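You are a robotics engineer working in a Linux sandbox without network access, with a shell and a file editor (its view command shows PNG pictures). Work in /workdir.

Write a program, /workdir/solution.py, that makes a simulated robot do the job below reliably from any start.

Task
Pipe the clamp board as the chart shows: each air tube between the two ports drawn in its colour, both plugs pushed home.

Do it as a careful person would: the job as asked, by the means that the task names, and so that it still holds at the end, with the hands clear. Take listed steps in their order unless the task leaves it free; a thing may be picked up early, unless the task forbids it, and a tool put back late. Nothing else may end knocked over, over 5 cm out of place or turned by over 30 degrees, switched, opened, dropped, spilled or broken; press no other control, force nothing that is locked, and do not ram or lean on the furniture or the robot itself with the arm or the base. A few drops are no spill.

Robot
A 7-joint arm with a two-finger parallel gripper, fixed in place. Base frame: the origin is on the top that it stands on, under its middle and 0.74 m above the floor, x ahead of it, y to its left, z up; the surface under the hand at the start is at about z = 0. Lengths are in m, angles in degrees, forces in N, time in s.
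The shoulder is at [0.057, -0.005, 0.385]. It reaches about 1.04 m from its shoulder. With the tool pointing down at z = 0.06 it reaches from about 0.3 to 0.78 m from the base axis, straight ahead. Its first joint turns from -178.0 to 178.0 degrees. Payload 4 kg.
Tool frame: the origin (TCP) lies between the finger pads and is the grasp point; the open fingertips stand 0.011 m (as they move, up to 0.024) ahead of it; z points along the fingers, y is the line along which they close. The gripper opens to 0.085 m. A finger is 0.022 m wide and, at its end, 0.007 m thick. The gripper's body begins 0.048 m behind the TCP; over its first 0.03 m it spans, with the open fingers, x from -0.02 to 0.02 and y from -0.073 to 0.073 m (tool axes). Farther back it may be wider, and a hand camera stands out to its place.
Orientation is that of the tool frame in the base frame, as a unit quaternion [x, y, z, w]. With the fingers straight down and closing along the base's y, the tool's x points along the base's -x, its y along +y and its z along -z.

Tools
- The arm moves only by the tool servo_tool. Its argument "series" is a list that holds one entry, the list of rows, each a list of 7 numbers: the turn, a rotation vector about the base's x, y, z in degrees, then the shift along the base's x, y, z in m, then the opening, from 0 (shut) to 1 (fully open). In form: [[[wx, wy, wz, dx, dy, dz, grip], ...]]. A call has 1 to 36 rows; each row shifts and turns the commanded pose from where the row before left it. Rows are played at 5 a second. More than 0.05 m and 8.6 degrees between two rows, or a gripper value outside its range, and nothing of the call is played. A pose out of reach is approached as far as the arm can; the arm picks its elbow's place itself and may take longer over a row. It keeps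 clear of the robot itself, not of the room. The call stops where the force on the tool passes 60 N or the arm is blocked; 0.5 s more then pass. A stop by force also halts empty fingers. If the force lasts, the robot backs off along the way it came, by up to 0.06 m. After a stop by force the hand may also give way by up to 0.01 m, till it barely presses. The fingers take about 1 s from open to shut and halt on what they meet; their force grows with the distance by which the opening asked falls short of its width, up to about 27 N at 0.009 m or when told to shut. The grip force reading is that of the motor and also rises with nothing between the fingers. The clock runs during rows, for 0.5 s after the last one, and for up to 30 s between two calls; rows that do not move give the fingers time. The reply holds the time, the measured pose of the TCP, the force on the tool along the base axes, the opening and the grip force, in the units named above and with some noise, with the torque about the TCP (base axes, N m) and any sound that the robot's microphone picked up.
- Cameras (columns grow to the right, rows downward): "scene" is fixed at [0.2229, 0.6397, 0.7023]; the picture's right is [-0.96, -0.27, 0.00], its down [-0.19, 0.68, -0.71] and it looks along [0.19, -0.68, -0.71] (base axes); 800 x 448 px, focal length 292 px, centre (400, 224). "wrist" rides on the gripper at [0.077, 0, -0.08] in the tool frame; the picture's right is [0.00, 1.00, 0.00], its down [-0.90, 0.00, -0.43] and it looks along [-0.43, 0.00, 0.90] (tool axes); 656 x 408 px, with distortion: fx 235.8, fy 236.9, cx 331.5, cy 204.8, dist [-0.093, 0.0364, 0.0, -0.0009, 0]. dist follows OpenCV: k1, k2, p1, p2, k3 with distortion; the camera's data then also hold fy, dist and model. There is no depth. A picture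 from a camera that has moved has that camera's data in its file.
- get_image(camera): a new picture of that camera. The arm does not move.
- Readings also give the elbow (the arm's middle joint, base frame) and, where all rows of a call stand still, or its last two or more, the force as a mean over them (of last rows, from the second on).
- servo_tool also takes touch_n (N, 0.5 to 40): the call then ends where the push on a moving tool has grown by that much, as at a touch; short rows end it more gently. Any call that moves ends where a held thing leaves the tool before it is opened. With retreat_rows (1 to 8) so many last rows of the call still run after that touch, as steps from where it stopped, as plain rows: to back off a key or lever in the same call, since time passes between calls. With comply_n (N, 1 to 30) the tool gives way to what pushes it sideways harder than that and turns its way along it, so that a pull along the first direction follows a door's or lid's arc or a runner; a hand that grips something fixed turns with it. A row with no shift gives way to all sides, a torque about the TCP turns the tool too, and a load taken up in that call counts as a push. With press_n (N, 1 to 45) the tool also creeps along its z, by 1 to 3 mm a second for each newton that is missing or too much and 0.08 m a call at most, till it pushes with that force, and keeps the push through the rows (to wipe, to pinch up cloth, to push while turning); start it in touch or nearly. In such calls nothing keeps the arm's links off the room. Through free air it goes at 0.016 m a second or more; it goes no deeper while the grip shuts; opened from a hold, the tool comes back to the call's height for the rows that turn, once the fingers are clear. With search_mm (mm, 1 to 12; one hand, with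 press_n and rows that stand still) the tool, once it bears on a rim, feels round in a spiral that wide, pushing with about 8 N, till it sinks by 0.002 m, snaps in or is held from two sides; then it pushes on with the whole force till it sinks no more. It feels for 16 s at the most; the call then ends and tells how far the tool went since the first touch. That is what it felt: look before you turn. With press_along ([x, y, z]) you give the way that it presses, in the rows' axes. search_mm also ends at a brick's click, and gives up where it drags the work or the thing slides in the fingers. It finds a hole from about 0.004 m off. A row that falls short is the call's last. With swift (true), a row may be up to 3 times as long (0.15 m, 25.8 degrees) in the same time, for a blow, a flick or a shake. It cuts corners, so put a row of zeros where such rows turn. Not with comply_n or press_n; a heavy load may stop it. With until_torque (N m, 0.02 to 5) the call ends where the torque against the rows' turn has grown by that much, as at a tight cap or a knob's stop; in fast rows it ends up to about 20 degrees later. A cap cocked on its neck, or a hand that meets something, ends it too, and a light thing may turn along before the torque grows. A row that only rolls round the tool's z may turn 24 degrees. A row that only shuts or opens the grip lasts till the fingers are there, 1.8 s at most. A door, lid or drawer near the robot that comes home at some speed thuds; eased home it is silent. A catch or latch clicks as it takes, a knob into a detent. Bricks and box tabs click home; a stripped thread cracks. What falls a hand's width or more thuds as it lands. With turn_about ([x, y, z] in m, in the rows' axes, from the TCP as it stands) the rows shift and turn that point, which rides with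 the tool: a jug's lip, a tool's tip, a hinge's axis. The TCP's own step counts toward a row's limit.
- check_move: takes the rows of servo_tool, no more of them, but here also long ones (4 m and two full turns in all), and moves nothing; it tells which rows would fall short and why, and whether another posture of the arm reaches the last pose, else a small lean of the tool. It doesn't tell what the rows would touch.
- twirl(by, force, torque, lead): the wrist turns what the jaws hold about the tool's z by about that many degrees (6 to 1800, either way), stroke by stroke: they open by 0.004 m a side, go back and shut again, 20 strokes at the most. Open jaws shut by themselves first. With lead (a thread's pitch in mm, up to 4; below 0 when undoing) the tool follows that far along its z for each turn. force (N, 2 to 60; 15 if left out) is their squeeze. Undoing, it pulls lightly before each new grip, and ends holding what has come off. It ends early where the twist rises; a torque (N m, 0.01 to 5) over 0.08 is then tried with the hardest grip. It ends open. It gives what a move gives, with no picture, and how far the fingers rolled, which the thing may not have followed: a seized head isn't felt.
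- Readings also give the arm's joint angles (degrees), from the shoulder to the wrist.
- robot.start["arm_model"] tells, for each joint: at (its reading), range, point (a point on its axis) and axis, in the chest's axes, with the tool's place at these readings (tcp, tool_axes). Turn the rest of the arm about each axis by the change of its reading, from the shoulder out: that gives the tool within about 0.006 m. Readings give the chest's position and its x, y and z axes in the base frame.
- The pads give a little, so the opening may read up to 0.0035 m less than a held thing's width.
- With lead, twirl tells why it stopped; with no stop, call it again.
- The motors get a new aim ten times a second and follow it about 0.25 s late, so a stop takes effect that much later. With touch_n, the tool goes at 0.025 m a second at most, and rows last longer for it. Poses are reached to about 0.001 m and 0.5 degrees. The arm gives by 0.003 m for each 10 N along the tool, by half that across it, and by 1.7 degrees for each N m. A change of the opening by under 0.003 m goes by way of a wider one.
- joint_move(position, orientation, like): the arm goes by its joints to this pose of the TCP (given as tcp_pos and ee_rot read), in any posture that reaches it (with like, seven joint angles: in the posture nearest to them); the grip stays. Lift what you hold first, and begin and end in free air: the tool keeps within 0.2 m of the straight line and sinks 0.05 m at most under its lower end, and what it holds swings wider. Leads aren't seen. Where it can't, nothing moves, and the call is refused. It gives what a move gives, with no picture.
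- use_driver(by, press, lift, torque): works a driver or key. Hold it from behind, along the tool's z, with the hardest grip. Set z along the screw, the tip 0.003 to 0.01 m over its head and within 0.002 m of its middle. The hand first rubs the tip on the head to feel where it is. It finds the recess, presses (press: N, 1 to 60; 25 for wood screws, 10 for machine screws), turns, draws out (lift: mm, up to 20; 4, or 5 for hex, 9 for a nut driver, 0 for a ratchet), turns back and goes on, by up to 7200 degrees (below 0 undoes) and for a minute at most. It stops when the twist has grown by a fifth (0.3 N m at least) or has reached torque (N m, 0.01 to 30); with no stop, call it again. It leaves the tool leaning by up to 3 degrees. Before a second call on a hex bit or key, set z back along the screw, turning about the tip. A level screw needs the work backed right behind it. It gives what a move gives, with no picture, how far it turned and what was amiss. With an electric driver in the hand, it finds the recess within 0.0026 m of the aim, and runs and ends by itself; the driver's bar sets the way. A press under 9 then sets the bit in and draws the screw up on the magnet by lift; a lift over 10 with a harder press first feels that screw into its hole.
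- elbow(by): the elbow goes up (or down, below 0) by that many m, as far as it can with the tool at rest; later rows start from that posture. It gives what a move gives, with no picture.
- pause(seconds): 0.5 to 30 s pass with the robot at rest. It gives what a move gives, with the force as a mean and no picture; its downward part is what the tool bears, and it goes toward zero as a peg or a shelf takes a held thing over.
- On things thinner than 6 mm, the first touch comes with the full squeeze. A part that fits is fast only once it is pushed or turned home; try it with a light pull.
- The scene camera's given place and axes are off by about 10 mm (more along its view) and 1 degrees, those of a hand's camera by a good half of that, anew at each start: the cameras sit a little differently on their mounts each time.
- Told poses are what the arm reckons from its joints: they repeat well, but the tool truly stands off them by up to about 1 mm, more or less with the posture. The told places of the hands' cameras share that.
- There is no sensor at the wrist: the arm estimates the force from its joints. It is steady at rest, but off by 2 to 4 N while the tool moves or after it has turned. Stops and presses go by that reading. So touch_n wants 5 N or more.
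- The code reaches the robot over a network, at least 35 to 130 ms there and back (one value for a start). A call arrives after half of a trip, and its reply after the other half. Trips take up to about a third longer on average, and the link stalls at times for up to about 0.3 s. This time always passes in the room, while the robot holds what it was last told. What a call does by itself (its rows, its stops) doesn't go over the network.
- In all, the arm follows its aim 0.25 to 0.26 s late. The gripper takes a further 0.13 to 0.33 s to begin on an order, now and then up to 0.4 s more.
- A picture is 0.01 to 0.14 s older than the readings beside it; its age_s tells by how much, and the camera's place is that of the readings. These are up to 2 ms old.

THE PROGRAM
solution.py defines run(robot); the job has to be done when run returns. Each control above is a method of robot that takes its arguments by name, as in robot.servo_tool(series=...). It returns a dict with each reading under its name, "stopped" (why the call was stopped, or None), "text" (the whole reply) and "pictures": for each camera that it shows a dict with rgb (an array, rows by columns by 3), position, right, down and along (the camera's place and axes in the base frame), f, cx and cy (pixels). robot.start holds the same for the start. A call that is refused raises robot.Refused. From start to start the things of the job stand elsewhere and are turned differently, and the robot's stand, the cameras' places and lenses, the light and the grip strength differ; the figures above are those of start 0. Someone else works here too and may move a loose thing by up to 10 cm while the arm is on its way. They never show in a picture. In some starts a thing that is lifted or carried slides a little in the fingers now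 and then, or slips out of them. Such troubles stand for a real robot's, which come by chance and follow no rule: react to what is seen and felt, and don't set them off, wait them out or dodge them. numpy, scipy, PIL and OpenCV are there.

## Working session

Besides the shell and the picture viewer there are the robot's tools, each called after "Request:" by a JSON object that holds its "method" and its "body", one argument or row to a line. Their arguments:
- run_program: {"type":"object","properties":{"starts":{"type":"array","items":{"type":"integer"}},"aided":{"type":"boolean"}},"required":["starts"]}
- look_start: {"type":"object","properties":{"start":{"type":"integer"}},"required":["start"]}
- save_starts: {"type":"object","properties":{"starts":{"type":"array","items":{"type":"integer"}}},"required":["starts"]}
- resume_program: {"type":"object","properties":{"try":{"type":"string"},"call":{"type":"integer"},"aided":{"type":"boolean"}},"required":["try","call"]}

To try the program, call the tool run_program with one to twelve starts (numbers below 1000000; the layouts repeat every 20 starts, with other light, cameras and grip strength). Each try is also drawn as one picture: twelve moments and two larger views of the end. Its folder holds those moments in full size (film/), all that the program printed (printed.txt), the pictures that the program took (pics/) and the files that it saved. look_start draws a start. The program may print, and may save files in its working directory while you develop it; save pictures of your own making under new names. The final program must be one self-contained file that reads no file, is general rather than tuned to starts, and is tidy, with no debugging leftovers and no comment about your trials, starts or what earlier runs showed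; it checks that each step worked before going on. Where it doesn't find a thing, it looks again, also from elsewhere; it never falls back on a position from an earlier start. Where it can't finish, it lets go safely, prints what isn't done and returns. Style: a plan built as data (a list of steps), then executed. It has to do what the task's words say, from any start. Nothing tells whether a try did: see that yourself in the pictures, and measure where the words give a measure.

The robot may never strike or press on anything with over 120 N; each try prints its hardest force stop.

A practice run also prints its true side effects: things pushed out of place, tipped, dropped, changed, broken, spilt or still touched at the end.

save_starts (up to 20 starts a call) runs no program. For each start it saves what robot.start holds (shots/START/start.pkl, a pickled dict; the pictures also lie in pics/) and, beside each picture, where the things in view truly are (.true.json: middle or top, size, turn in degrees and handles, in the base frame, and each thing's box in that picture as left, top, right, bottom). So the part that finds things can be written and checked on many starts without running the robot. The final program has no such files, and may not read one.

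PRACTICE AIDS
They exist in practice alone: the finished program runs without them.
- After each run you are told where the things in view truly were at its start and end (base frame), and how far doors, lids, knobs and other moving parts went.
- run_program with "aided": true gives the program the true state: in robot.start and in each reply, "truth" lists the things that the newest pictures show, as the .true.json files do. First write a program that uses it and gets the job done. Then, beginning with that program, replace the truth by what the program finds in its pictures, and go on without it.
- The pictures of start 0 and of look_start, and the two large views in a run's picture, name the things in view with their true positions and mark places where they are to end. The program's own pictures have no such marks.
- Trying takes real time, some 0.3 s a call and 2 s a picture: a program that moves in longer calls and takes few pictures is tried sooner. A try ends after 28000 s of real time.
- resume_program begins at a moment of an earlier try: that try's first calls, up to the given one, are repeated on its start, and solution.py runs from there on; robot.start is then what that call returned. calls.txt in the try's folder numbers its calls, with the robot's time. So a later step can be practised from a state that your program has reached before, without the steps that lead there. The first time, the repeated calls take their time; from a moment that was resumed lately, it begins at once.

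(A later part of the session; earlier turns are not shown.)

```bash
cd /workdir; python3 dev/rep.py 030 | cut -c1-170; grep -B14 -A6 -m1 "TROUBLE" runs/030_start37/log.txt | grep -v option | cut -c1-260 | sed 's/array//g'; for s in 37 97; do echo == $s; grep -v "      at" runs/030_start$s/log.txt | grep " move \|TROUBLE\| rake \| free \|PLUG" | cut -c1-130 | sed 's/array//g' | sed '/PLUG IN yellow 7/q'; done
```

```text
37 moves 18 rake 16 free 1 slip 0 trouble 1 search 2 nosnap 0 inhand (-1.0, 0.4) tailv (0.2152, 0.2444) d1 -0.0004 d2 (0.0137, 0.0147) F 18 
62 moves 12 rake 2 free 0 slip 0 trouble 0 search 0 nosnap 0 inhand (-1.4, -0.0) tailv (0.2106, 0.2182) d1 0.0043 d2 (0.0126, 0.0156) F 17 
64 moves 11 rake 2 free 0 slip 0 trouble 0 search 1 nosnap 0 inhand (-1.4, 0.1) tailv (0.2125, 0.2232) d1 -0.0001 d2 (0.0124, 0.0146) F 20 [('178.4', 'orange', [-0.025, 0
65 moves 10 rake 1 free 0 slip 1 trouble 1 search 0 nosnap 0 inhand (-1.9, 0.2) tailv (0.2106, 0.2211) d1 0.0052 d2 (0.0128, 0.0143) F 7 
68 moves 10 rake 2 free 0 slip 1 trouble 1 search 0 nosnap 0 inhand (-0.7, 0.3) tailv (0.2071, 0.2236) d1 0.004 d2 (0.0139, 0.015) F 19 [('116.3', 'orange', [0.017, 0.001
72 moves 10 rake 1 free 0 slip 0 trouble 0 search 0 nosnap 0 inhand (-2.4, -0.1) tailv (0.2111, 0.2251) d1 0.0035 d2 (0.0124, 0.0138) F 8 
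73 moves 8 rake 1 free 0 slip 0 trouble 0 search 1 nosnap 0 inhand (-1.8, 0.6) tailv (0.21, 0.2291) d1 -0.0014 d2 (0.0124, 0.0146) F 18 
74 moves 10 rake 1 free 0 slip 1 trouble 1 search 1 nosnap 0 inhand (-1.5, 0.1) tailv (0.2097, 0.2252) d1 -0.0002 d2 (0.0128, 0.0145) F 12 
75 moves 23 rake 1 free 1 slip 0 trouble 0 search 0 nosnap 0 inhand (-1.1, 0.2) tailv (0.2137, 0.2248) d1 0.004 d2 (0.0133, 0.0142) F 18 
78 moves 8 rake 1 free 0 slip 0 trouble 0 search 0 nosnap 0 inhand (-1.7, -0.6) tailv (0.2117, 0.2277) d1 0.0049 d2 (0.0125, 0.0141) F 17 
79 moves 10 rake 0 free 0 slip 0 trouble 0 search 1 nosnap 0 inhand (-1.8, 0.7) tailv (0.2082, 0.2208) d1 -0.0007 d2 (0.0133, 0.0142) F 17 
97 moves 25 rake 4 free 1 slip 0 trouble 0 search 0 nosnap 0 inhand (-1.5, 1.0) tailv (0.2074, 0.2142) d1 0.0046 d2 (0.0137, 0.0204) F 18 [('34.6', 'green', [-0.0, -0.015
 487.8       at [0.1982 0.4027 0.1195] 90.2 -10.1 F [-0.3, -1.5, -1.1] gap 0.0221    elbow [0.117, 0.294, 0.6799] J [80, 45, 11, 100, -7, 45, 24]
 489.5       at [0.25   0.3305 0.2406] 90.0 0.2 F [0.5, -1.0, -0.1] gap 0.0221    elbow [0.1212, 0.1489, 0.7739] J [70, 22, 13, 114, -7, 44, 37]
 492.6       at [0.6201 0.3305 0.2408] 90.2 -0.2 F [-0.5, -1.3, 0.3] gap 0.0221    elbow [0.3478, 0.192, 0.6241] J [35, 55, 12, 49, -10, 77, 64]
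 492.6 rake [(([-0.0807,  0.1745,  0.0263]), 90, 35), (([-0.0807,  0.1475,  0.0268]), 90, 35)]
 496.9       at [0.1799 0.3592 0.1798] 89.7 24.4 F [1.0, -1.8, 0.8] gap 0.0    elbow [0.2319, 0.119, 0.7498] J [36, 30, -34, 139, -40, -9, 66]
 498.6       at [0.1786 0.3588 0.0922] 90.3 24.7 F [0.7, -1.4, -0.3] gap 0.0    elbow [0.3399, 0.183, 0.6398] J [34, 53, -39, 141, -30, -33, 65]
 500.4       at [0.1797 0.3978 0.0369] 90.0 35.1 F [0.7, -2.6, -0.8] gap 0.0    elbow [0.4099, 0.2009, 0.503] J [31, 74, -39, 140, -12, -54, 64]
 501.4       at [0.1786 0.3982 0.0367] 90.0 35.1 F [0.8, -2.1, -1.2] gap 0.0    elbow [0.4099, 0.2031, 0.503] J [31, 74, -39, 140, -12, -54, 64]
 502.7       at [0.1796 0.4041 0.0274] 90.0 35.2 F [0.8, -0.9, 3.2] gap 0.0   {'touch_n': 12} elbow [0.4099, 0.2072, 0.4941] J [32, 76, -39, 138, -12, -54, 64]
 504.5       at [0.1789 0.3784 0.0269] 90.6 34.7 F [-1.1, 0.3, 0.2] gap 0.0   {'touch_n': 20} elbow [0.4209, 0.1919, 0.4839] J [29, 77, -38, 142, -9, -56, 65]
 506.3       at [0.1816 0.369  0.0651] 90.6 34.6 F [-0.1, -0.8, 0.5] gap 0.0    elbow [0.4692, 0.0968, 0.3999] J [14, 89, -64, 145, -33, -67, 96]
 508.2       at [0.1828 0.3679 0.0644] 90.1 34.5 F [0.2, -0.6, -0.7] gap 0.0221    elbow [0.4692, 0.0968, 0.3999] J [15, 89, -64, 145, -32, -67, 96]
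 509.8       at [0.1845 0.3745 0.0783] 90.5 34.9 F [-0.3, 0.9, -1.4] gap 0.0221 stopped in row 1: the arm was blocked (upper arm on something outside); the commanded pose   elbow [0.4672, 0.1019, 0.4182] J [15, 86, -66, 145, -35, -67, 96]
 509.8 TROUBLE a move stopped: stopped in row 1: the arm was blocked (upper arm on something outside); the commanded pose is now the measured one
 511.2       at [0.1847 0.3747 0.1202] 90.5 34.9 F [-0.3, -0.9, -0.3] gap 0.0221    elbow [0.4651, 0.084, 0.4611] J [13, 80, -74, 145, -46, -63, 98]
 512.5       at [0.1834 0.3747 0.24  ] 90.5 35.1 F [-0.1, 0.2, -0.6] gap 0.0221    elbow [0.4109, 0.0179, 0.6159] J [5, 58, -91, 141, -76, -48, 109]
 518.8       at [0.2496 0.3309 0.2405] 90.0 0.2 F [-0.9, 0.7, -0.6] gap 0.0221   {'like': [60.12251907733021, 30.0, 0.0, 85.0, 0.0, 70.0, 29.947625629176628]} elbow [0.1949, 0.11, 0.7681] J [41, 25, -25, 112, 14, 46, 15]
 519.9       at [0.2506 0.3303 0.2405] 90.0 -0.3 F [-1.5, 0.5, -0.7] gap 0.0221    elbow [0.1971, 0.1111, 0.767] J [41, 25, -25, 112, 14, 46, 16]
 520.8       at [0.2505 0.3302 0.2406] 90.0 -0.3 F [-1.6, 0.6, -0.8] gap 0.0221    elbow [0.1971, 0.1111, 0.767] J [41, 25, -25, 112, 14, 46, 16]
 524.5       at [0.6202 0.3312 0.241 ] 89.8 -0.1 F [-0.3, -0.1, -0.6] gap 0.0221   {'like': [30.5865925110508, 30.0, 0.0, 85.0, 0.0, 70.0, 59.48355219545604]} elbow [0.3488, 0.192, 0.6228] J [35, 55, 11, 49, -9, 77, 64]
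== 37
  38.2 rake [(([0.446 , 0.169 , 0.0263]), 32, 15), (([0.3489, 0.1463, 0.0268]), 32, 15)]
  72.3 move red held 0.064 from -0.0335 0.0523 to -0.18 0.135 0.1862
  96.6 rake [(([0.1913, 0.0091, 0.0263]), 90, -35), (([0.1913, 0.0773, 0.0263]), 90, -10)]
 120.9 rake [(([0.0897, 0.022 , 0.0263]), 90, -15), (([0.0897, 0.0773, 0.0263]), 90, -10)]
 150.5 move blue held 0.096 from 0.3497 0.0743 to -0.18 0.065 0.1115
 188.2 move red held 0.2 from -0.0491 0.1821 to -0.059 0.135 0.1862
 221.1 move blue held 0.2 from -0.0809 0.1054 to -0.129 0.065 0.1115
 248.0 free yellow [0.2153 0.1804 0.0046] 0.1612 False
 309.7 move yellow held 0.2 from 0.218 0.1119 to -0.024 0.17 0.2236
 328.6 rake [(([0.3867, 0.1343, 0.0263]), 90, 35), (([0.3867, 0.1071, 0.0268]), 90, 35)]
 347.9 rake [(([0.3707, 0.0924, 0.0263]), 90, -15), (([0.3707, 0.1151, 0.0263]), 90, -10)]
 367.8 rake [(([0.3481, 0.1373, 0.0263]), 90, 35), (([0.3481, 0.111 , 0.0268]), 90, 35)]
 392.0 rake [(([0.3944, 0.0915, 0.0263]), 90, -15), (([0.3944, 0.1133, 0.0263]), 90, -10)]
 423.2 move green held 0.096 from 0.4228 0.1249 to -0.18 0.1 0.1489
 452.7 rake [(([0.0736, 0.1415, 0.0263]), 90, -35), (([0.0736, 0.1587, 0.0263]), 90, -10)]
 471.9 rake [(([-0.0613,  0.1515,  0.0263]), 90, -35), (([-0.0613,  0.1683,  0.0263]), 90, -10)]
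 492.6 rake [(([-0.0807,  0.1745,  0.0263]), 90, 35), (([-0.0807,  0.1475,  0.0268]), 90, 35)]
 509.8 TROUBLE a move stopped: stopped in row 1: the arm was blocked (upper arm on something outside); the commanded pose is now t
 525.5 rake [(([-0.0383,  0.1507,  0.0263]), 90, -35), (([-0.0383,  0.1692,  0.0263]), 90, -10)]
 545.5 rake [(([-0.0248,  0.1744,  0.0263]), 90, 35), (([-0.0248,  0.1466,  0.0268]), 90, 35)]
 575.8 rake [(([-0.0165,  0.1514,  0.0263]), 90, -35), (([-0.0165,  0.1683,  0.0263]), 90, -10)]
 598.9 PLUG IN yellow 9
 614.6 move yellow held 0.2 from -0.0216 0.2237 to 0.056 0.25 0.2236
 649.5 move yellow held 0.2 from 0.0578 0.2224 to 0.056 0.25 0.2236
 681.9 move yellow held 0.2 from 0.0573 0.2217 to 0.056 0.25 0.2236
 714.5 move yellow held 0.2 from 0.0552 0.2231 to 0.056 0.25 0.2236
 736.0 rake [(([-0.0499,  0.1735,  0.0263]), 90, 35), (([-0.0499,  0.1458,  0.0268]), 90, 35)]
 764.8 rake [(([0.0063, 0.1473, 0.0267]), 90, -25), (([0.0063, 0.1715, 0.0263]), 90, -10)]
 786.5 rake [(([-0.1241,  0.1586,  0.0263]), 90, -35), (([-0.1241,  0.1747,  0.0263]), 90, -10)]
 818.1 move green held 0.24 from -0.0374 0.1485 to 0.046 0.2 0.1489
 851.1 move orange held 0.096 from -0.2144 0.1619 to -0.18 0.03 0.0741
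 889.0 move orange held 0.144 from -0.1319 0.0797 to -0.18 0.03 0.0741
 916.6 move green held 0.2 from 0.0451 0.149 to -0.094 0.1 0.1489
 951.5 move orange held 0.2 from -0.1264 0.0795 to -0.164 0.03 0.0741
1010.7 PLUG IN yellow 7
== 97
  34.6 rake [(([0.4437, 0.1711, 0.0263]), 32, 15), (([0.3468, 0.1474, 0.0268]), 32, 15)]
  68.2 move red held 0.064 from -0.0331 0.0525 to -0.18 0.135 0.1848
  92.5 rake [(([0.2006, 0.0093, 0.0263]), 90, -35), (([0.2006, 0.0773, 0.0263]), 90, -10)]
 113.5 rake [(([0.0928, 0.0213, 0.0263]), 90, -15), (([0.0928, 0.0773, 0.0263]), 90, -10)]
 141.5 move blue held 0.096 from 0.3492 0.0745 to -0.18 0.065 0.1106
 180.9 move red held 0.2 from -0.0477 0.1734 to -0.059 0.135 0.1848
 211.1 move blue held 0.2 from -0.0803 0.1048 to -0.129 0.065 0.1106
 236.2 free yellow [0.2174 0.1795 0.0049] 0.1593 False
 295.9 move yellow held 0.2 from 0.2167 0.1342 to -0.024 0.17 0.2219
 329.7 move yellow held 0.2 from -0.0207 0.2207 to -0.024 0.17 0.2219
 360.8 move yellow held 0.2 from -0.0237 0.2206 to -0.024 0.17 0.2219
 382.2 rake [(([0.3637, 0.1354, 0.0263]), 90, 35), (([0.3637, 0.1086, 0.0268]), 90, 35)]
 411.6 move green held 0.008 from 0.3467 0.1357 to -0.18 0.1 0.1477
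 447.8 move orange held 0.144 from 0.435 0.1086 to -0.18 0.03 0.0735
 477.4 move orange held 0.2 from -0.1283 0.0731 to -0.164 0.03 0.0735
 508.0 move green held 0.2 from 0.0085 0.1533 to -0.094 0.1 0.1477
 543.4 move yellow held 0.2 from -0.0241 0.2224 to -0.024 0.17 0.2219
 575.0 move yellow held 0.2 from -0.0241 0.2208 to -0.024 0.17 0.2219
 598.2 PLUG IN yellow 9
 614.4 move yellow held 0.2 from -0.023 0.2221 to 0.056 0.25 0.2219
 645.5 move yellow held 0.2 from 0.0573 0.2239 to 0.056 0.25 0.2219
 675.8 move yellow held 0.194 from 0.0498 0.2261 to 0.05 0.25 0.2219
 707.0 move yellow held 0.2 from 0.0538 0.221 to 0.056 0.25 0.2219
 738.2 move yellow held 0.2 from 0.0582 0.2228 to 0.056 0.25 0.2219
 771.5 move yellow held 0.2 from 0.0552 0.2224 to 0.056 0.25 0.2219
 802.9 move yellow held 0.2 from 0.0545 0.2234 to 0.056 0.25 0.2219
 835.5 move yellow held 0.2 from 0.0569 0.2229 to 0.056 0.25 0.2219
 888.1 PLUG IN yellow 7
```

```bash
cd /workdir; wc -l src/*; cat src/a_head.py src/f_arm.py
```

```text
   74 src/a_head.py
   81 src/b_camera.py
  130 src/c_board.py
   96 src/d_tubes.py
   82 src/e_plug.py
  135 src/f_arm.py
  130 src/g_bench.py
  250 src/h_sorter.py
  178 src/i_fitter.py
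   47 src/j_plan.py
 1203 total
"""Pipes the clamp board as its chart shows.

The hand camera finds the board, reads the chart and is calibrated on the
ports' bores.  The loose tubes are laid side by side, clear of each other, and
then plugged in one by one, from the far end of the board to the near one.
Lengths are in m, angles in degrees, forces in N.
"""
import itertools
from collections import namedtuple

import cv2
import numpy as np
from scipy import ndimage
from scipy.optimize import least_squares
from scipy.sparse import csgraph
from scipy.spatial import cKDTree
from scipy.spatial.transform import Rotation

UP = np.array([0.0, 0.0, 1.0])
HUES = {"red": 0.5, "orange": 21.0, "yellow": 47.0, "green": 139.0, "blue": 222.0}

# The board's build, in its own axes: u runs along the ports from the first
# one, v points out of their faces, z is the height over the table.
PORT_SPACING = np.array([0.0, 0.08, 0.15, 0.19, 0.23, 0.27, 0.33, 0.37, 0.43, 0.47])
PORT_HEIGHT = 0.05
PLATE_ENDS, PLATE_FACE = (-0.09, 0.515), -0.05
BOARD_BOXES = [((-0.008, -0.020, 0.042), (0.478, 0.000, 0.058)),
               ((-0.015, -0.050, 0.030), (0.495, -0.016, 0.075)),
               ((-0.075, -0.050, 0.036), (0.515, -0.022, 0.064)),
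               ((PLATE_ENDS[0], -0.080, 0.000), (PLATE_ENDS[1], PLATE_FACE, 0.120))]

# A tube's build: a coloured sleeve and a bare stem at each end.
TUBE_LENGTH, TUBE_RADIUS = 0.394, 0.00325
SLEEVE_LENGTH, SLEEVE_RADIUS = 0.028, 0.005
STEM_LENGTH = 0.0125

# The robot's build.  The hand's boxes are in tool axes, with the fingers ajar.
STAND_BOXES = [((-0.20, -0.10, 0.0), (0.125, 0.225, 0.11)), ((-0.09, 0.15, 0.0), (-0.025, 0.215, 1.0))]
HAND_BOXES = [((-0.011, -0.019, 0.015), (0.011, 0.019, 0.022)),
              ((-0.012, -0.026, -0.018), (0.012, 0.026, 0.015)),
              ((-0.020, -0.044, -0.036), (0.020, 0.044, -0.018)),
              ((-0.020, -0.067, -0.090), (0.020, 0.067, -0.036)),
              ((-0.060, -0.047, -0.200), (0.115, 0.047, -0.078))]
HAND_POINTS = np.array([point for box in HAND_BOXES for point in itertools.product(*np.linspace(*box, 5).T)])
SHOULDER = np.array([0.06, 0.0, 0.385])
REACH, SWING = (0.25, 0.722), 93.0
HAND_LENGTH, FINGER_LENGTH = 0.31, 0.0238
AJAR = 0.26


class Trouble(Exception):
    """A step did not work out."""


def unit(vector):
    return vector / np.linalg.norm(vector, axis=-1, keepdims=True)


def heading(vector):
    return float(np.degrees(np.arctan2(vector[1], vector[0])))


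def level(angle):
    """The level unit vector with that heading."""
    return np.array([np.cos(np.radians(angle)), np.sin(np.radians(angle)), 0.0])


def wrap(angle, centre=0.0):
    return (angle - centre + 180.0) % 360.0 - 180.0 + centre


def grid(origin, first_axis, firsts, second_axis, seconds):
    """Points on a plane: columns go along the first axis, rows along the second."""
    return origin + firsts[None, :, None] * first_axis + seconds[:, None, None] * second_axis


# ---------------------------------------------------------------- the arm

class Pose(namedtuple("Pose", "place turn pitch", defaults=[0.0])):
    """The hand, fingers down.  turn is the heading of its camera side; pitch raises that side."""

    @property
    def axes(self):
        upright = np.array([level(self.turn), level(self.turn - 90), -UP]).T
        return upright @ Rotation.from_euler("y", self.pitch, degrees=True).as_matrix()

    @property
    def stretch(self):
        """The vector from the arm's shoulder to its wrist."""
        return self.place - HAND_LENGTH * self.axes[:, 2] - SHOULDER

    def shifted(self, shift):
        return self._replace(place=self.place + shift)

    def at_height(self, height):
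        return self._replace(place=np.array([*self.place[:2], height]))

    def by(self, point):
        """The pose that brings this point of the hand, instead of the TCP, to the place."""
        return self.shifted(-self.axes @ point)

    def steps_to(self, goal, count):
        return [Pose(*(old + (new - old) * (n + 1) / count for old, new in zip(self, goal))) for n in range(count)]


class Arm:
    """Moves the hand through poses and keeps the newest readings."""

    def __init__(self, robot):
        self.robot = robot
        self.grip = 1.0
        self.note(robot.start)

    def note(self, reply):
        place = np.array(reply["tcp_pos"], float)
        self.axes = Rotation.from_quat(reply["ee_rot"]).as_matrix()
        wound = heading(place - SHOULDER) + reply["joint angles"][6]
        self.pose = Pose(place, wrap(heading(self.axes[:, 1]) + 90, wound), np.degrees(np.arcsin(self.axes[2, 0])))
        self.gap, self.joints = reply["finger_gap"], reply["joint angles"]
        _LOG["t"] = reply["time"]  #DEV

    def order(self, control, **arguments):
        try:
            reply = control(**arguments)
        except self.robot.Refused as refusal:
            raise Trouble(f"a move was refused: {refusal}")
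        self.note(reply)
        LOG("      at", self.pose.place, round(self.pose.turn, 1), round(self.pose.pitch, 1), "F", reply["wrist_force"], "gap", self.gap, (reply["stopped"] or "")[:90], reply.get("heard") or "", {k: v for k, v in arguments.items() if k in ("touch_n", "search_mm", "like")} or "", "elbow", reply["elbow"], "J", [round(j) for j in reply["joint angles"]])
        return reply

    def play(self, rows, **feel):
        """Plays rows.  A stop is trouble, unless the hand is feeling its way."""
        for first in range(0, len(rows), 36):
            series = [[[float(x) for x in (*row, self.grip)] for row in rows[first:first + 36]]]
            reply = self.order(self.robot.servo_tool, series=series, **feel)
            if reply["stopped"] and not feel:
                raise Trouble(f"a move stopped: {reply['stopped']}")
            if reply["stopped"]:
                break
        return reply

    def move(self, *poses, step=0.04, wait=0, touch=None):
        rows, last, axes = [], self.pose, self.axes
        for goal in poses:
            shift, turn, pitch = (new - old for new, old in zip(goal, last))
            count = int(max(1, np.ceil(np.linalg.norm(shift) / step), np.ceil(np.hypot(turn, pitch) / 7)))
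            for pose in last.steps_to(goal, count):
                swing = Rotation.from_matrix(pose.axes @ axes.T).as_rotvec(degrees=True)
                rows.append([*swing * 8.5 / max(np.linalg.norm(swing), 8.5), *shift / count])
                axes = pose.axes
            last = goal
        reply = self.play(rows + [[0] * 6] * wait, **({"touch_n": touch} if touch else {}))
        if not touch and np.linalg.norm(self.pose.place - last.place) > 0.025:
            raise Trouble("the arm fell short")
        return reply

    def settle(self, pose):
        """Takes out what is left of the way to a pose."""
        for _ in range(3):
            if np.linalg.norm(self.pose.place - pose.place) > 0.0006:
                self.move(pose, wait=1)
        if np.linalg.norm(self.pose.place - pose.place) > 0.003:
            raise Trouble("the hand does not get to its place")

    def push(self, pose, force):
        """Pushes what is held toward a pose with about that force at most, and eases off; gives what was heard."""
        reply = self.move(pose, step=0.003, touch=force)
        if not self.holds_something():
            raise Trouble("the fingers are empty")
        if not reply["stopped"]:
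            self.play([[0, 0, 0, *(self.pose.place - pose.place) * 0.3]] * 3)
        return str(reply.get("heard"))

    def set_grip(self, grip):
        self.grip = grip
        self.play([[0] * 6] * 3)

    def holds_something(self):
        return self.grip == 0 and self.gap > 0.002

    def swing_to(self, pose):
        """Goes to a pose in free air with the elbow upright, away from the chart and the post."""
        bearing = heading(pose.stretch)
        try:
            self.order(self.robot.joint_move, position=pose.place.tolist(),
                       orientation=Rotation.from_matrix(pose.axes).as_quat().tolist(),
                       like=[bearing, 30.0, 0.0, 85.0, 0.0, 70.0, float(pose.turn - bearing)])
        except Trouble as trouble:
            print(f"Keeping the arm's posture: {trouble}.")
        self.move(pose, wait=1)

    def elbow_leans(self):
        return abs(self.joints[2]) > 25


def room_for(pose, board):
    """How far the hand stays from the board and the robot's stand; below zero where it is out of reach."""
    if not REACH[0] < np.linalg.norm(pose.stretch) < REACH[1] or heading(pose.stretch) > SWING:
        return -1.0
    hand = pose.place + HAND_POINTS @ pose.axes.T
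    return min(np.linalg.norm(points - np.clip(points, low, high), axis=1).min()
               for points, boxes in ((board.local(hand), BOARD_BOXES), (hand, STAND_BOXES)) for low, high in boxes)


def finger_room(pose, points):
    """How far the hand stays from these points as it comes down to the pose."""
    seen = (points - pose.place) @ pose.axes
    return min(np.linalg.norm((seen - np.clip(seen, low, high))[seen[:, 2] < high[2] + 0.002, :2], axis=1).min(initial=1)
               for low, high in HAND_BOXES)
```

```bash
cd /workdir; cat src/g_bench.py src/h_sorter.py
```

```text
# ---------------------------------------------------------------- looking and gripping

class Bench:
    """The robot at its table, and what it has learnt about the things on it."""

    def __init__(self, robot):
        self.arm, self.camera = Arm(robot), Camera(robot)
        self.board = None
        self.chart = {}  # colour: its two port numbers
        self.gaps = {}  # port number: how far its plug still stands out
        self.tubes = {}  # colour: a tube with a free end, as last seen
        self.loops = np.empty((0, 3))  # points of the tubes that are plugged in

    def facing_board(self, u, v, z, turn=0.0, pitch=0.0):
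        return Pose(self.board.at(u, v, z), self.board.angle + 90 + turn, pitch)

    def travel(self, pose):
        """Goes to a pose by way of a height that clears the tubes."""
        arm = self.arm
        lift = [arm.pose.at_height(0.11)] if arm.pose.place[2] < 0.1 else []
        if arm.elbow_leans() and pose.place[2] > 0.2:
            arm.move(arm.pose.at_height(max(arm.pose.place[2], 0.24)))
            arm.swing_to(pose)
        else:
            arm.move(*lift, pose, wait=1)

    def look_from(self, pose):
        self.travel(pose)
        return self.camera.look()

    def locate_board(self):
        arm, steps = self.arm, np.arange(-0.15, 0.15, 0.005)
        arm.grip = 1.0
        arm.move(arm.pose.at_height(0.46))
        for bearing in (40, 60, 15, -15, -45, 85):
            pose = Pose(SHOULDER + 0.5 * level(bearing), bearing + 50).at_height(0.44)
            arm.swing_to(pose)
            overview = self.camera.look()
            self.camera.balance(overview, grid(pose.at_height(0).place, level(0), steps, level(90), steps))
            self.board = find_board(overview)
            if self.board:
                break
        else:
            raise Trouble("the board was not found")
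        arm.move(self.facing_board(0.235, 0.1, 0.43), self.facing_board(0.45, 0.06, 0.15))
        views = []
        for u, turn, pitch in ((0.45, 0, 0), (0.35, 0, -35), (0.31, -40, -10), (0.21, 0, 0),
                               (0.13, 40, -10), (0.11, 0, -35), (0.04, 0, 0)):
            arm.move(self.facing_board(u, 0.06, 0.09, turn, pitch), wait=1)
            views.append(self.camera.look())
        self.board = board = calibrate(self.camera, views, self.board)
        board.table_depth = table_edge(overview, board.at(0.2, 0, 0), board.out, 0.8)
        board.table_start = -0.15 - table_edge(overview, board.at(-0.15, 0.13, 0), -board.along, 0.2)
        LOG("table", board.table_depth, board.table_start, self.camera.gains)

    def study_chart(self):
        """Reads the chart, and orders tubes and ports from the board's far end."""
        for u, v in ((0.235, -0.13), (0.22, -0.09), (0.25, -0.17)):
            front = self.facing_board(u, 0.06, 0.42)
            self.arm.move(front, self.facing_board(u, v, 0.42), wait=1)
            chart = read_chart(self.camera.look(), self.board)
            self.arm.move(front)
            if chart:
                self.chart = {colour: chart[colour][::-1] for colour in sorted(chart, key=lambda c: -max(chart[c]))}
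                LOG("chart", self.chart)
                return
        raise Trouble("the chart could not be read")

    def ports_used(self, colour):
        return [number for number in self.chart[colour] if number in self.gaps]

    def survey(self):
        """Finds the tubes in front of the board, each in the view that shows it best."""
        spots = [self.facing_board(u, 0.10, 0.24) for u in (0.36, -0.01)]
        spots.sort(key=lambda spot: np.linalg.norm(spot.place - self.arm.pose.place))
        views = [self.look_from(spot) for spot in spots]
        done = [colour for colour in self.chart if len(self.ports_used(colour)) == 2]
        rest = [colour for colour in self.chart if colour not in done]
        sightings = [tube for view in views for tube in find_tubes(view, self.board, rest).values()]
        sightings.sort(key=lambda tube: -max(abs(tube.length - TUBE_LENGTH), 0.005)
                       - 0.1 * np.linalg.norm(tube.points.mean(axis=0) - tube.view.told_place))
        self.tubes = {tube.colour: tube for tube in sightings}
        self.loops = np.vstack([np.empty((0, 3))] + [
            points[::10] for view in views for points in find_colours(view, self.board, done, PORT_HEIGHT).values()])

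    def around(self, tube):
        """Points of all the other tubes."""
        return np.vstack([self.loops] + [other.outline for other in self.tubes.values() if other is not tube])

    def come_down(self, pose):
        """Lowers the fingers to a pose, feeling their way at the end; gives how far short they stopped."""
        arm = self.arm
        above = pose.by([0, 0, 0.012])
        arm.move(above, step=0.015, wait=1)
        arm.settle(above)
        return arm.pose.place[2] - pose.place[2] if arm.move(pose, step=0.004, touch=12)["stopped"] else 0.0

    def grip_at(self, pose, least):
        if self.come_down(pose) > 0.0015:
            raise Trouble("something is under the fingers")
        self.arm.set_grip(0.0)
        if not least < self.arm.gap < 2 * SLEEVE_RADIUS + 0.0012:
            self.arm.set_grip(AJAR)
            raise Trouble("the fingers did not close on one tube")

    def rake(self, poses):
        """Sets the shut fingers down at the first pose and draws them over the table through the others."""
        arm = self.arm
        LOG("rake", [(self.board.local(p.place), round(p.turn), round(p.pitch)) for p in poses])
        arm.grip = 0.0
        start = poses[0].by([0, 0, 0.08])._replace(pitch=0.7 * poses[0].pitch)
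        self.travel(start.at_height(0.18))
        arm.move(start, step=0.02)
        self.come_down(poses[0])
        arm.move(*poses[1:], step=0.005, touch=20)
        arm.move(arm.pose.by([0, 0, 0.02]).shifted(0.02 * UP), step=0.01)
        self.let_go()

    def let_go(self):
        """Opens the fingers, near the table if they hold something, and lifts the hand."""
        arm = self.arm
        if arm.holds_something() and arm.pose.place[2] > 0.05:
            u, v, z = self.board.local(arm.pose.place)
            arm.move(arm.pose._replace(place=self.board.at(u, max(v, 0.08), z)), step=0.005, touch=15)
            arm.move(arm.pose.at_height(0.04), step=0.005, touch=10)
        if arm.grip < AJAR:
            arm.set_grip(AJAR)
        arm.move(arm.pose.at_height(max(arm.pose.place[2], 0.12)), step=0.025, wait=1)


# ---------------------------------------------------------------- laying the loose tubes side by side

Lane = namedtuple("Lane", "end out")  # a straight place for a tube: u of its far end, and v
Stroke = namedtuple("Stroke", "heading length turn pitches cost", defaults=[0])  # the hand's pitch at start and end
Move = namedtuple("Move", "cost colour spot action arguments")


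class Sorter:
    """Lays the loose tubes in lanes toward the board's near end, the first to be used outermost."""

    def __init__(self, bench):
        self.bench, self.board, self.arm = bench, bench.board, bench.arm
        outs = min(self.board.table_depth, 0.3) * np.linspace(0.86, 0.285, len(bench.chart))
        ends = np.linspace(0.17, 0.03, len(bench.chart))
        self.lanes = {colour: Lane(end, out) for colour, end, out in zip(bench.chart, ends, outs)}
        self.ready_out = outs[1]
        self.wanted = None
        self.bad_spots = []  # where a move failed or a tube was raked

    def lay_out(self):
        tries = []
        while move := self.next_move(tries):
            tries.append(move.colour)
            try:
                move.action(*move.arguments)
                if move.action == self.bench.rake:
                    self.bad_spots.append(move.spot)
            except Trouble as trouble:
                self.bad_spots.append(move.spot)
                print(f"Moving the {move.colour} tube: {trouble}.")
                LOG("TROUBLE", trouble)
                self.bench.let_go()

    def lay_ready(self, colour):
        """Lays a tube well out from the board, so that its tail will not spring off the table."""
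        end = min([PORT_SPACING[self.bench.chart[colour][0]] - 0.1, 0.25]
                  + [PORT_SPACING[number] - 0.055 for number in self.bench.gaps])
        self.lanes[colour] = Lane(max(end, 0.02), max(self.lanes[colour].out, self.ready_out))
        self.wanted = colour
        self.lay_out()

    def lies_well(self, tube, tries):
        """Whether a tube is in its lane, with room at its far plug if it is the next to be used.

        A bent tube gets more leeway with each try.
        """
        lane = self.lanes[tube.colour]
        u, v, _ = self.board.local(tube.points).T
        if tube.colour == self.wanted and finger_room(self.hand_on(tube, -5), self.bench.around(tube)) < 0.007:
            return False
        return (tube.length > TUBE_LENGTH - 0.02 and np.abs(v - lane.out).max() < 0.021 + 0.004 * max(tries - 1, 0)
                and v.max() < self.board.table_depth - 0.01 and -0.02 < u[-1] < lane.end + 0.025)

    def next_move(self, tries):
        """Looks, and gives the cheapest move toward the lanes; None if none is left."""
        bench = self.bench
        bench.survey()
        astray = [tube for colour, tube in bench.tubes.items()
                  if not bench.ports_used(colour) and not self.lies_well(tube, tries.count(colour))]
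        rest = {tube: [other for other in bench.tubes.values() if other is not tube] for tube in astray}
        places = {tube: self.place_for(tube, rest[tube], astray) for tube in astray}
        moves = []
        for tube, (lane, blockers) in places.items():
            cost = 10 * sum(tube.lies_under(other) for other in rest[tube]) + tries.count(tube.colour) - 2 * lane.out
            hinders = any(tube in places[other][1] or other.lies_under(tube) for other in blockers)
            move = self.move_for(tube, lane, 0 if not blockers else 3 if hinders else 8)
            LOG("   option", tube.colour, "len", tube.length, self.board.local(tube.points[[0, len(tube.points) // 2, -1]])[:, :2].ravel(), "cost", cost, move and (move.cost, move.action.__name__), [b.colour for b in blockers])
            if move and tries.count(tube.colour) < 8:
                moves.append(move._replace(cost=move.cost + cost))
        return min(moves, key=lambda move: move.cost, default=None)

    def move_for(self, tube, lane, lane_cost):
        crossing = self.crossing(tube)
        index = self.best_hold(tube, crossing)
        if index is None:
            return self.best_rake(tube)
        if crossing is not None:
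            return Move(0, tube.colour, tube.points[index], self.free_tube, (tube, index, crossing))
        return Move(lane_cost, tube.colour, tube.points[index], self.move_tube, (tube, index, lane))

    def tries_at(self, point):
        return sum(np.linalg.norm(point - spot) < 0.02 for spot in self.bad_spots)

    def in_the_way(self, lane, tubes):
        line = np.array([self.board.at(lane.end - back, lane.out, 0) for back in np.arange(-0.012, 0.41, 0.004)])
        return [tube for tube in tubes if tube.distance(line).min() < 0.014]

    def place_for(self, tube, others, astray):
        """A tube's own lane if that is free, else the freest other place; and the tubes that are in its lane."""
        own = self.lanes[tube.colour]
        for end in np.linspace(own.end, 0.03, 5):
            blockers = self.in_the_way(Lane(end, own.out), [other for other in astray if other is not tube])
            if not blockers:
                return Lane(end, own.out), []

        def cost(lane):
            met = self.in_the_way(lane, others)
            return (sum(1 if other in astray and other not in blockers else 5 for other in met)
                    + 5 * any(self.lanes[other.colour].out == lane.out for other in blockers) + abs(lane.out - own.out))

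        ends = [own.end] if self.bench.gaps else [0.1, 0.2, 0.3, 0.45]
        return min((Lane(end, lane.out) for end in ends for lane in self.lanes.values()), key=cost), blockers

    def crossing(self, tube):
        """Where a tube runs on under the board's plate, if it does."""
        for end in tube.plugs():
            slope = -end.way @ self.board.out
            v = self.board.local(end.front)[1]
            if v < 0 and v - PLATE_FACE < slope * (TUBE_LENGTH - tube.length - 0.03):
                point = end.behind((PLATE_FACE - v) / slope)
                if PLATE_ENDS[0] < self.board.local(point)[0] < PLATE_ENDS[1]:
                    return point
        return None

    def lengths(self, tube):
        """How far each of a tube's points is from its near end, with what is hidden at the board or the edge."""
        v = self.board.local(tube.points[[0, -1]])[:, 1]
        margins = np.minimum(v + 0.02, self.board.table_depth - v)
        hidden = max(TUBE_LENGTH - tube.length, 0) if margins[0] < margins[1] else 0
        return hidden + Tube.STEP * np.arange(len(tube.points))

    def hand_on(self, tube, index):
        turn = self.board.angle + (heading(tube.tangents[index]) - self.board.angle + 35) % 180 - 35
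        return Pose(tube.points[index], turn).at_height(self.board.origin[2] + FINGER_LENGTH)

    def best_hold(self, tube, crossing):
        """The point of a tube with room for the fingers: near its middle, or a hand's length from the plate."""
        if crossing is None:
            misses = np.abs(self.lengths(tube) - TUBE_LENGTH / 2)
        else:
            misses = np.linalg.norm(tube.points - crossing, axis=1) - 0.14
            misses[(misses < 0) | (misses > 0.055)] = np.inf
        around, scores = self.bench.around(tube), {}
        for index in range(2, len(tube.points) - 2, 2):
            pose = self.hand_on(tube, index)
            room = finger_room(pose, around)
            if np.isfinite(misses[index]) and room > 0.005 and room_for(pose, self.board) > 0.004:
                scores[index] = 15 * min(room, 0.012) - misses[index] - 0.04 * self.tries_at(tube.points[index])
        return max(scores, key=scores.get, default=None)

    def strokes_at(self, point):
        """The strokes that may bring a tube at that point into the open, or within reach."""
        board, strokes = self.board, []
        stretch, v, out = (point - SHOULDER)[:2], board.local(point)[1], board.angle + 90
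        if np.linalg.norm(stretch) < REACH[1] - 0.01:
            if v > 0.085:
                strokes += [Stroke(out - 180, 0.027, out, (35, 35))]
            if v < board.table_depth - 0.045:
                strokes += [Stroke(out, max(0.09 - v, 0.027), out, (pitch, -10)) for pitch in (-15, -25, -35)]
            if v < 0.02:
                strokes += [Stroke(out, 0.07 - v, out - 180, (pitch, 20), 3) for pitch in (45, 55, 62)]
        elif v > 0.14:
            strokes += [Stroke(heading(board.at(u, 0.11, 0) - point), 0.09, heading(stretch), (pitch, pitch))
                        for u in (0.2, 0.3) for pitch in (15, 25)]
        elif v < 0.06:
            strokes += [Stroke(out, 0.11 - v, heading(stretch), (pitch, pitch + 8), 3) for pitch in (25, 30, 35)]
        return strokes

    def best_rake(self, tube):
        """The move that draws a tube from the board, from a neighbour or from beyond reach, with the shut fingers."""
        board, around, options = self.board, self.bench.around(tube), []
        neighbours = cKDTree(around[:, :2])
        for index in range(3, len(tube.points) - 3):
            point = np.array([*tube.points[index, :2], board.origin[2] + 0.0005])
            for stroke in self.strokes_at(point):
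                way, pitch = level(stroke.heading), stroke.pitches[0]
                slants = np.abs(np.array([way, level(stroke.turn)]) @ tube.tangents[index])
                behind = min(0.009 + 0.012 * slants.max(), neighbours.query(point[:2])[0] / 2)
                ends = point - behind * way, point + (stroke.length - 0.006) * way + 0.0005 * UP
                poses = [Pose(end, stroke.turn, lean).by([-0.011 * np.sign(pitch), 0, FINGER_LENGTH])
                         for end, lean in zip(ends, stroke.pitches)]
                if slants[0] > 0.75 or room_for(poses[0], board) < 0.003:
                    continue
                if any(room_for(pose, board) < 0.003 for pose in poses[0].steps_to(poses[1], 8)):
                    continue
                room = finger_room(poses[0], around)
                if room > 0.004 or abs(pitch) >= 35:
                    track = point + np.linspace(0.012, stroke.length + 0.02, 12)[:, None] * way
                    met = neighbours.query(track[:, :2])[0] < 0.012
                    cost = stroke.cost + (4 if met[0] else 1.5 if met.any() else -1)
                    flaws = (abs(index * Tube.STEP - tube.length / 2) - 15 * min(room, 0.01) + abs(pitch) / 1000
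                             + 0.1 * self.tries_at(point) ** 3)
                    options.append((cost + flaws, Move(cost, tube.colour, point, self.bench.rake, (poses,))))
        return min(options, key=lambda option: option[0])[1] if options else None

    def take(self, tube, index, pose):
        """Looks at a tube again from close above, and grips it."""
        self.arm.grip = AJAR
        view = self.bench.look_from(pose.at_height(0.11))
        near = find_tubes(view, self.board, [tube.colour]).get(tube.colour)
        if near is None or near.distance(tube.points[index]) > 0.012:
            raise Trouble("the tube is not where it was")
        misses = near.points - tube.points[index]
        side = np.cross(UP, tube.tangents[index])
        self.bench.grip_at(pose.shifted(side * (misses[np.linalg.norm(misses, axis=1).argmin()] @ side)), 0.002)

    def move_tube(self, tube, index, lane):
        """Takes a tube at one of its points and lays it in a lane: carried by its middle, or drawn along."""
        board, arm = self.board, self.arm
        self.take(tube, index, self.hand_on(tube, index))
        held = self.lengths(tube)[index]
        u, v, _ = board.local(arm.pose.place)
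        last_u = max(lane.end - (TUBE_LENGTH - held), -0.18)
        LOG("move", tube.colour, "held", held, "from", u, v, "to", last_u, *lane)
        under_ports = np.clip(0.02 - board.local(tube.points)[:, 1].min(), 0, max(0.2 - v, 0))
        start = arm.pose.shifted(under_ports * board.out + 0.01 * UP)
        if abs(held - TUBE_LENGTH / 2) < 0.03 and under_ports < 0.025:
            # The hanging ends touch down well inside the table's edge, so that they cannot roll over it.
            turn = arm.pose.turn - wrap(heading(tube.points[-1] - tube.points[0]) - board.angle)
            path = [start.at_height(0.19), Pose(board.at(last_u, min(lane.out, board.table_depth - 0.05), 0.19), turn)]
        else:
            turn = arm.pose.turn - wrap(heading(tube.tangents[index]) - board.angle)
            if held < TUBE_LENGTH / 2:
                entry = max(u - 0.1, last_u + 0.1)
            else:
                entry, last_u = min(u + 0.05, 0.2), min(max(last_u, u + 0.12 + 2 * under_ports), 0.35)
            path = [start.at_height(0.07), Pose(board.at(entry, lane.out, 0.09), turn),
                    Pose(board.at(last_u, lane.out, 0.06), turn)]
        guard = 12 if under_ports > 0.025 else None
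        if arm.move(start, *path, step=0.02, wait=3, touch=guard)["stopped"]:
            raise Trouble("the tube did not come along")
        arm.move(Pose(board.at(last_u, lane.out, FINGER_LENGTH + 0.008), turn), step=0.012)
        self.bench.let_go()

    def free_tube(self, tube, index, crossing):
        """Slides a tube that is caught under the plate out at the plate's nearer end."""
        bench, board, arm = self.bench, self.board, self.arm
        pose = self.hand_on(tube, index)
        bearing, radius = heading(pose.place - crossing), np.linalg.norm(pose.place - crossing)
        self.take(tube, index, pose._replace(turn=bearing + (pose.turn - bearing + 90) % 180 - 90))
        far = board.local(crossing)[0] > np.mean(PLATE_ENDS)
        LOG("free", tube.colour, crossing, radius, far)
        last_bearing, rise, pitch, side = (25, 20, 35, 1) if far else (143, 30, 0, -1)

        def swung(share, centre, length):
            turn = bearing + share * (board.angle + last_bearing - bearing)
            slope = np.radians(rise) * min(1, 3 * share)
            place = centre + 0.02 * UP + length * (level(turn) * np.cos(slope) + UP * np.sin(slope))
            return Pose(place, turn, pitch * min(1, 2 * share))

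        end = PLATE_ENDS[int(far)]
        arm.move(*(swung(share, crossing, 0.9 * radius) for share in np.linspace(0, 1, 7)[1:]), step=0.02, touch=20)
        arm.move(swung(1, board.at(end, PLATE_FACE, 0.004), radius + 0.015), step=0.004, touch=22)
        if arm.move(arm.pose.shifted(0.05 * board.out - 0.03 * side * board.along),
                    bench.facing_board(end - 0.15 * side, 0.16, 0.11, 20 * side),
                    bench.facing_board(end - 0.38 * side, 0.13, 0.07, 90 * side), step=0.02, touch=12)["stopped"]:
            raise Trouble("the tube did not come free")
        bench.let_go()
```

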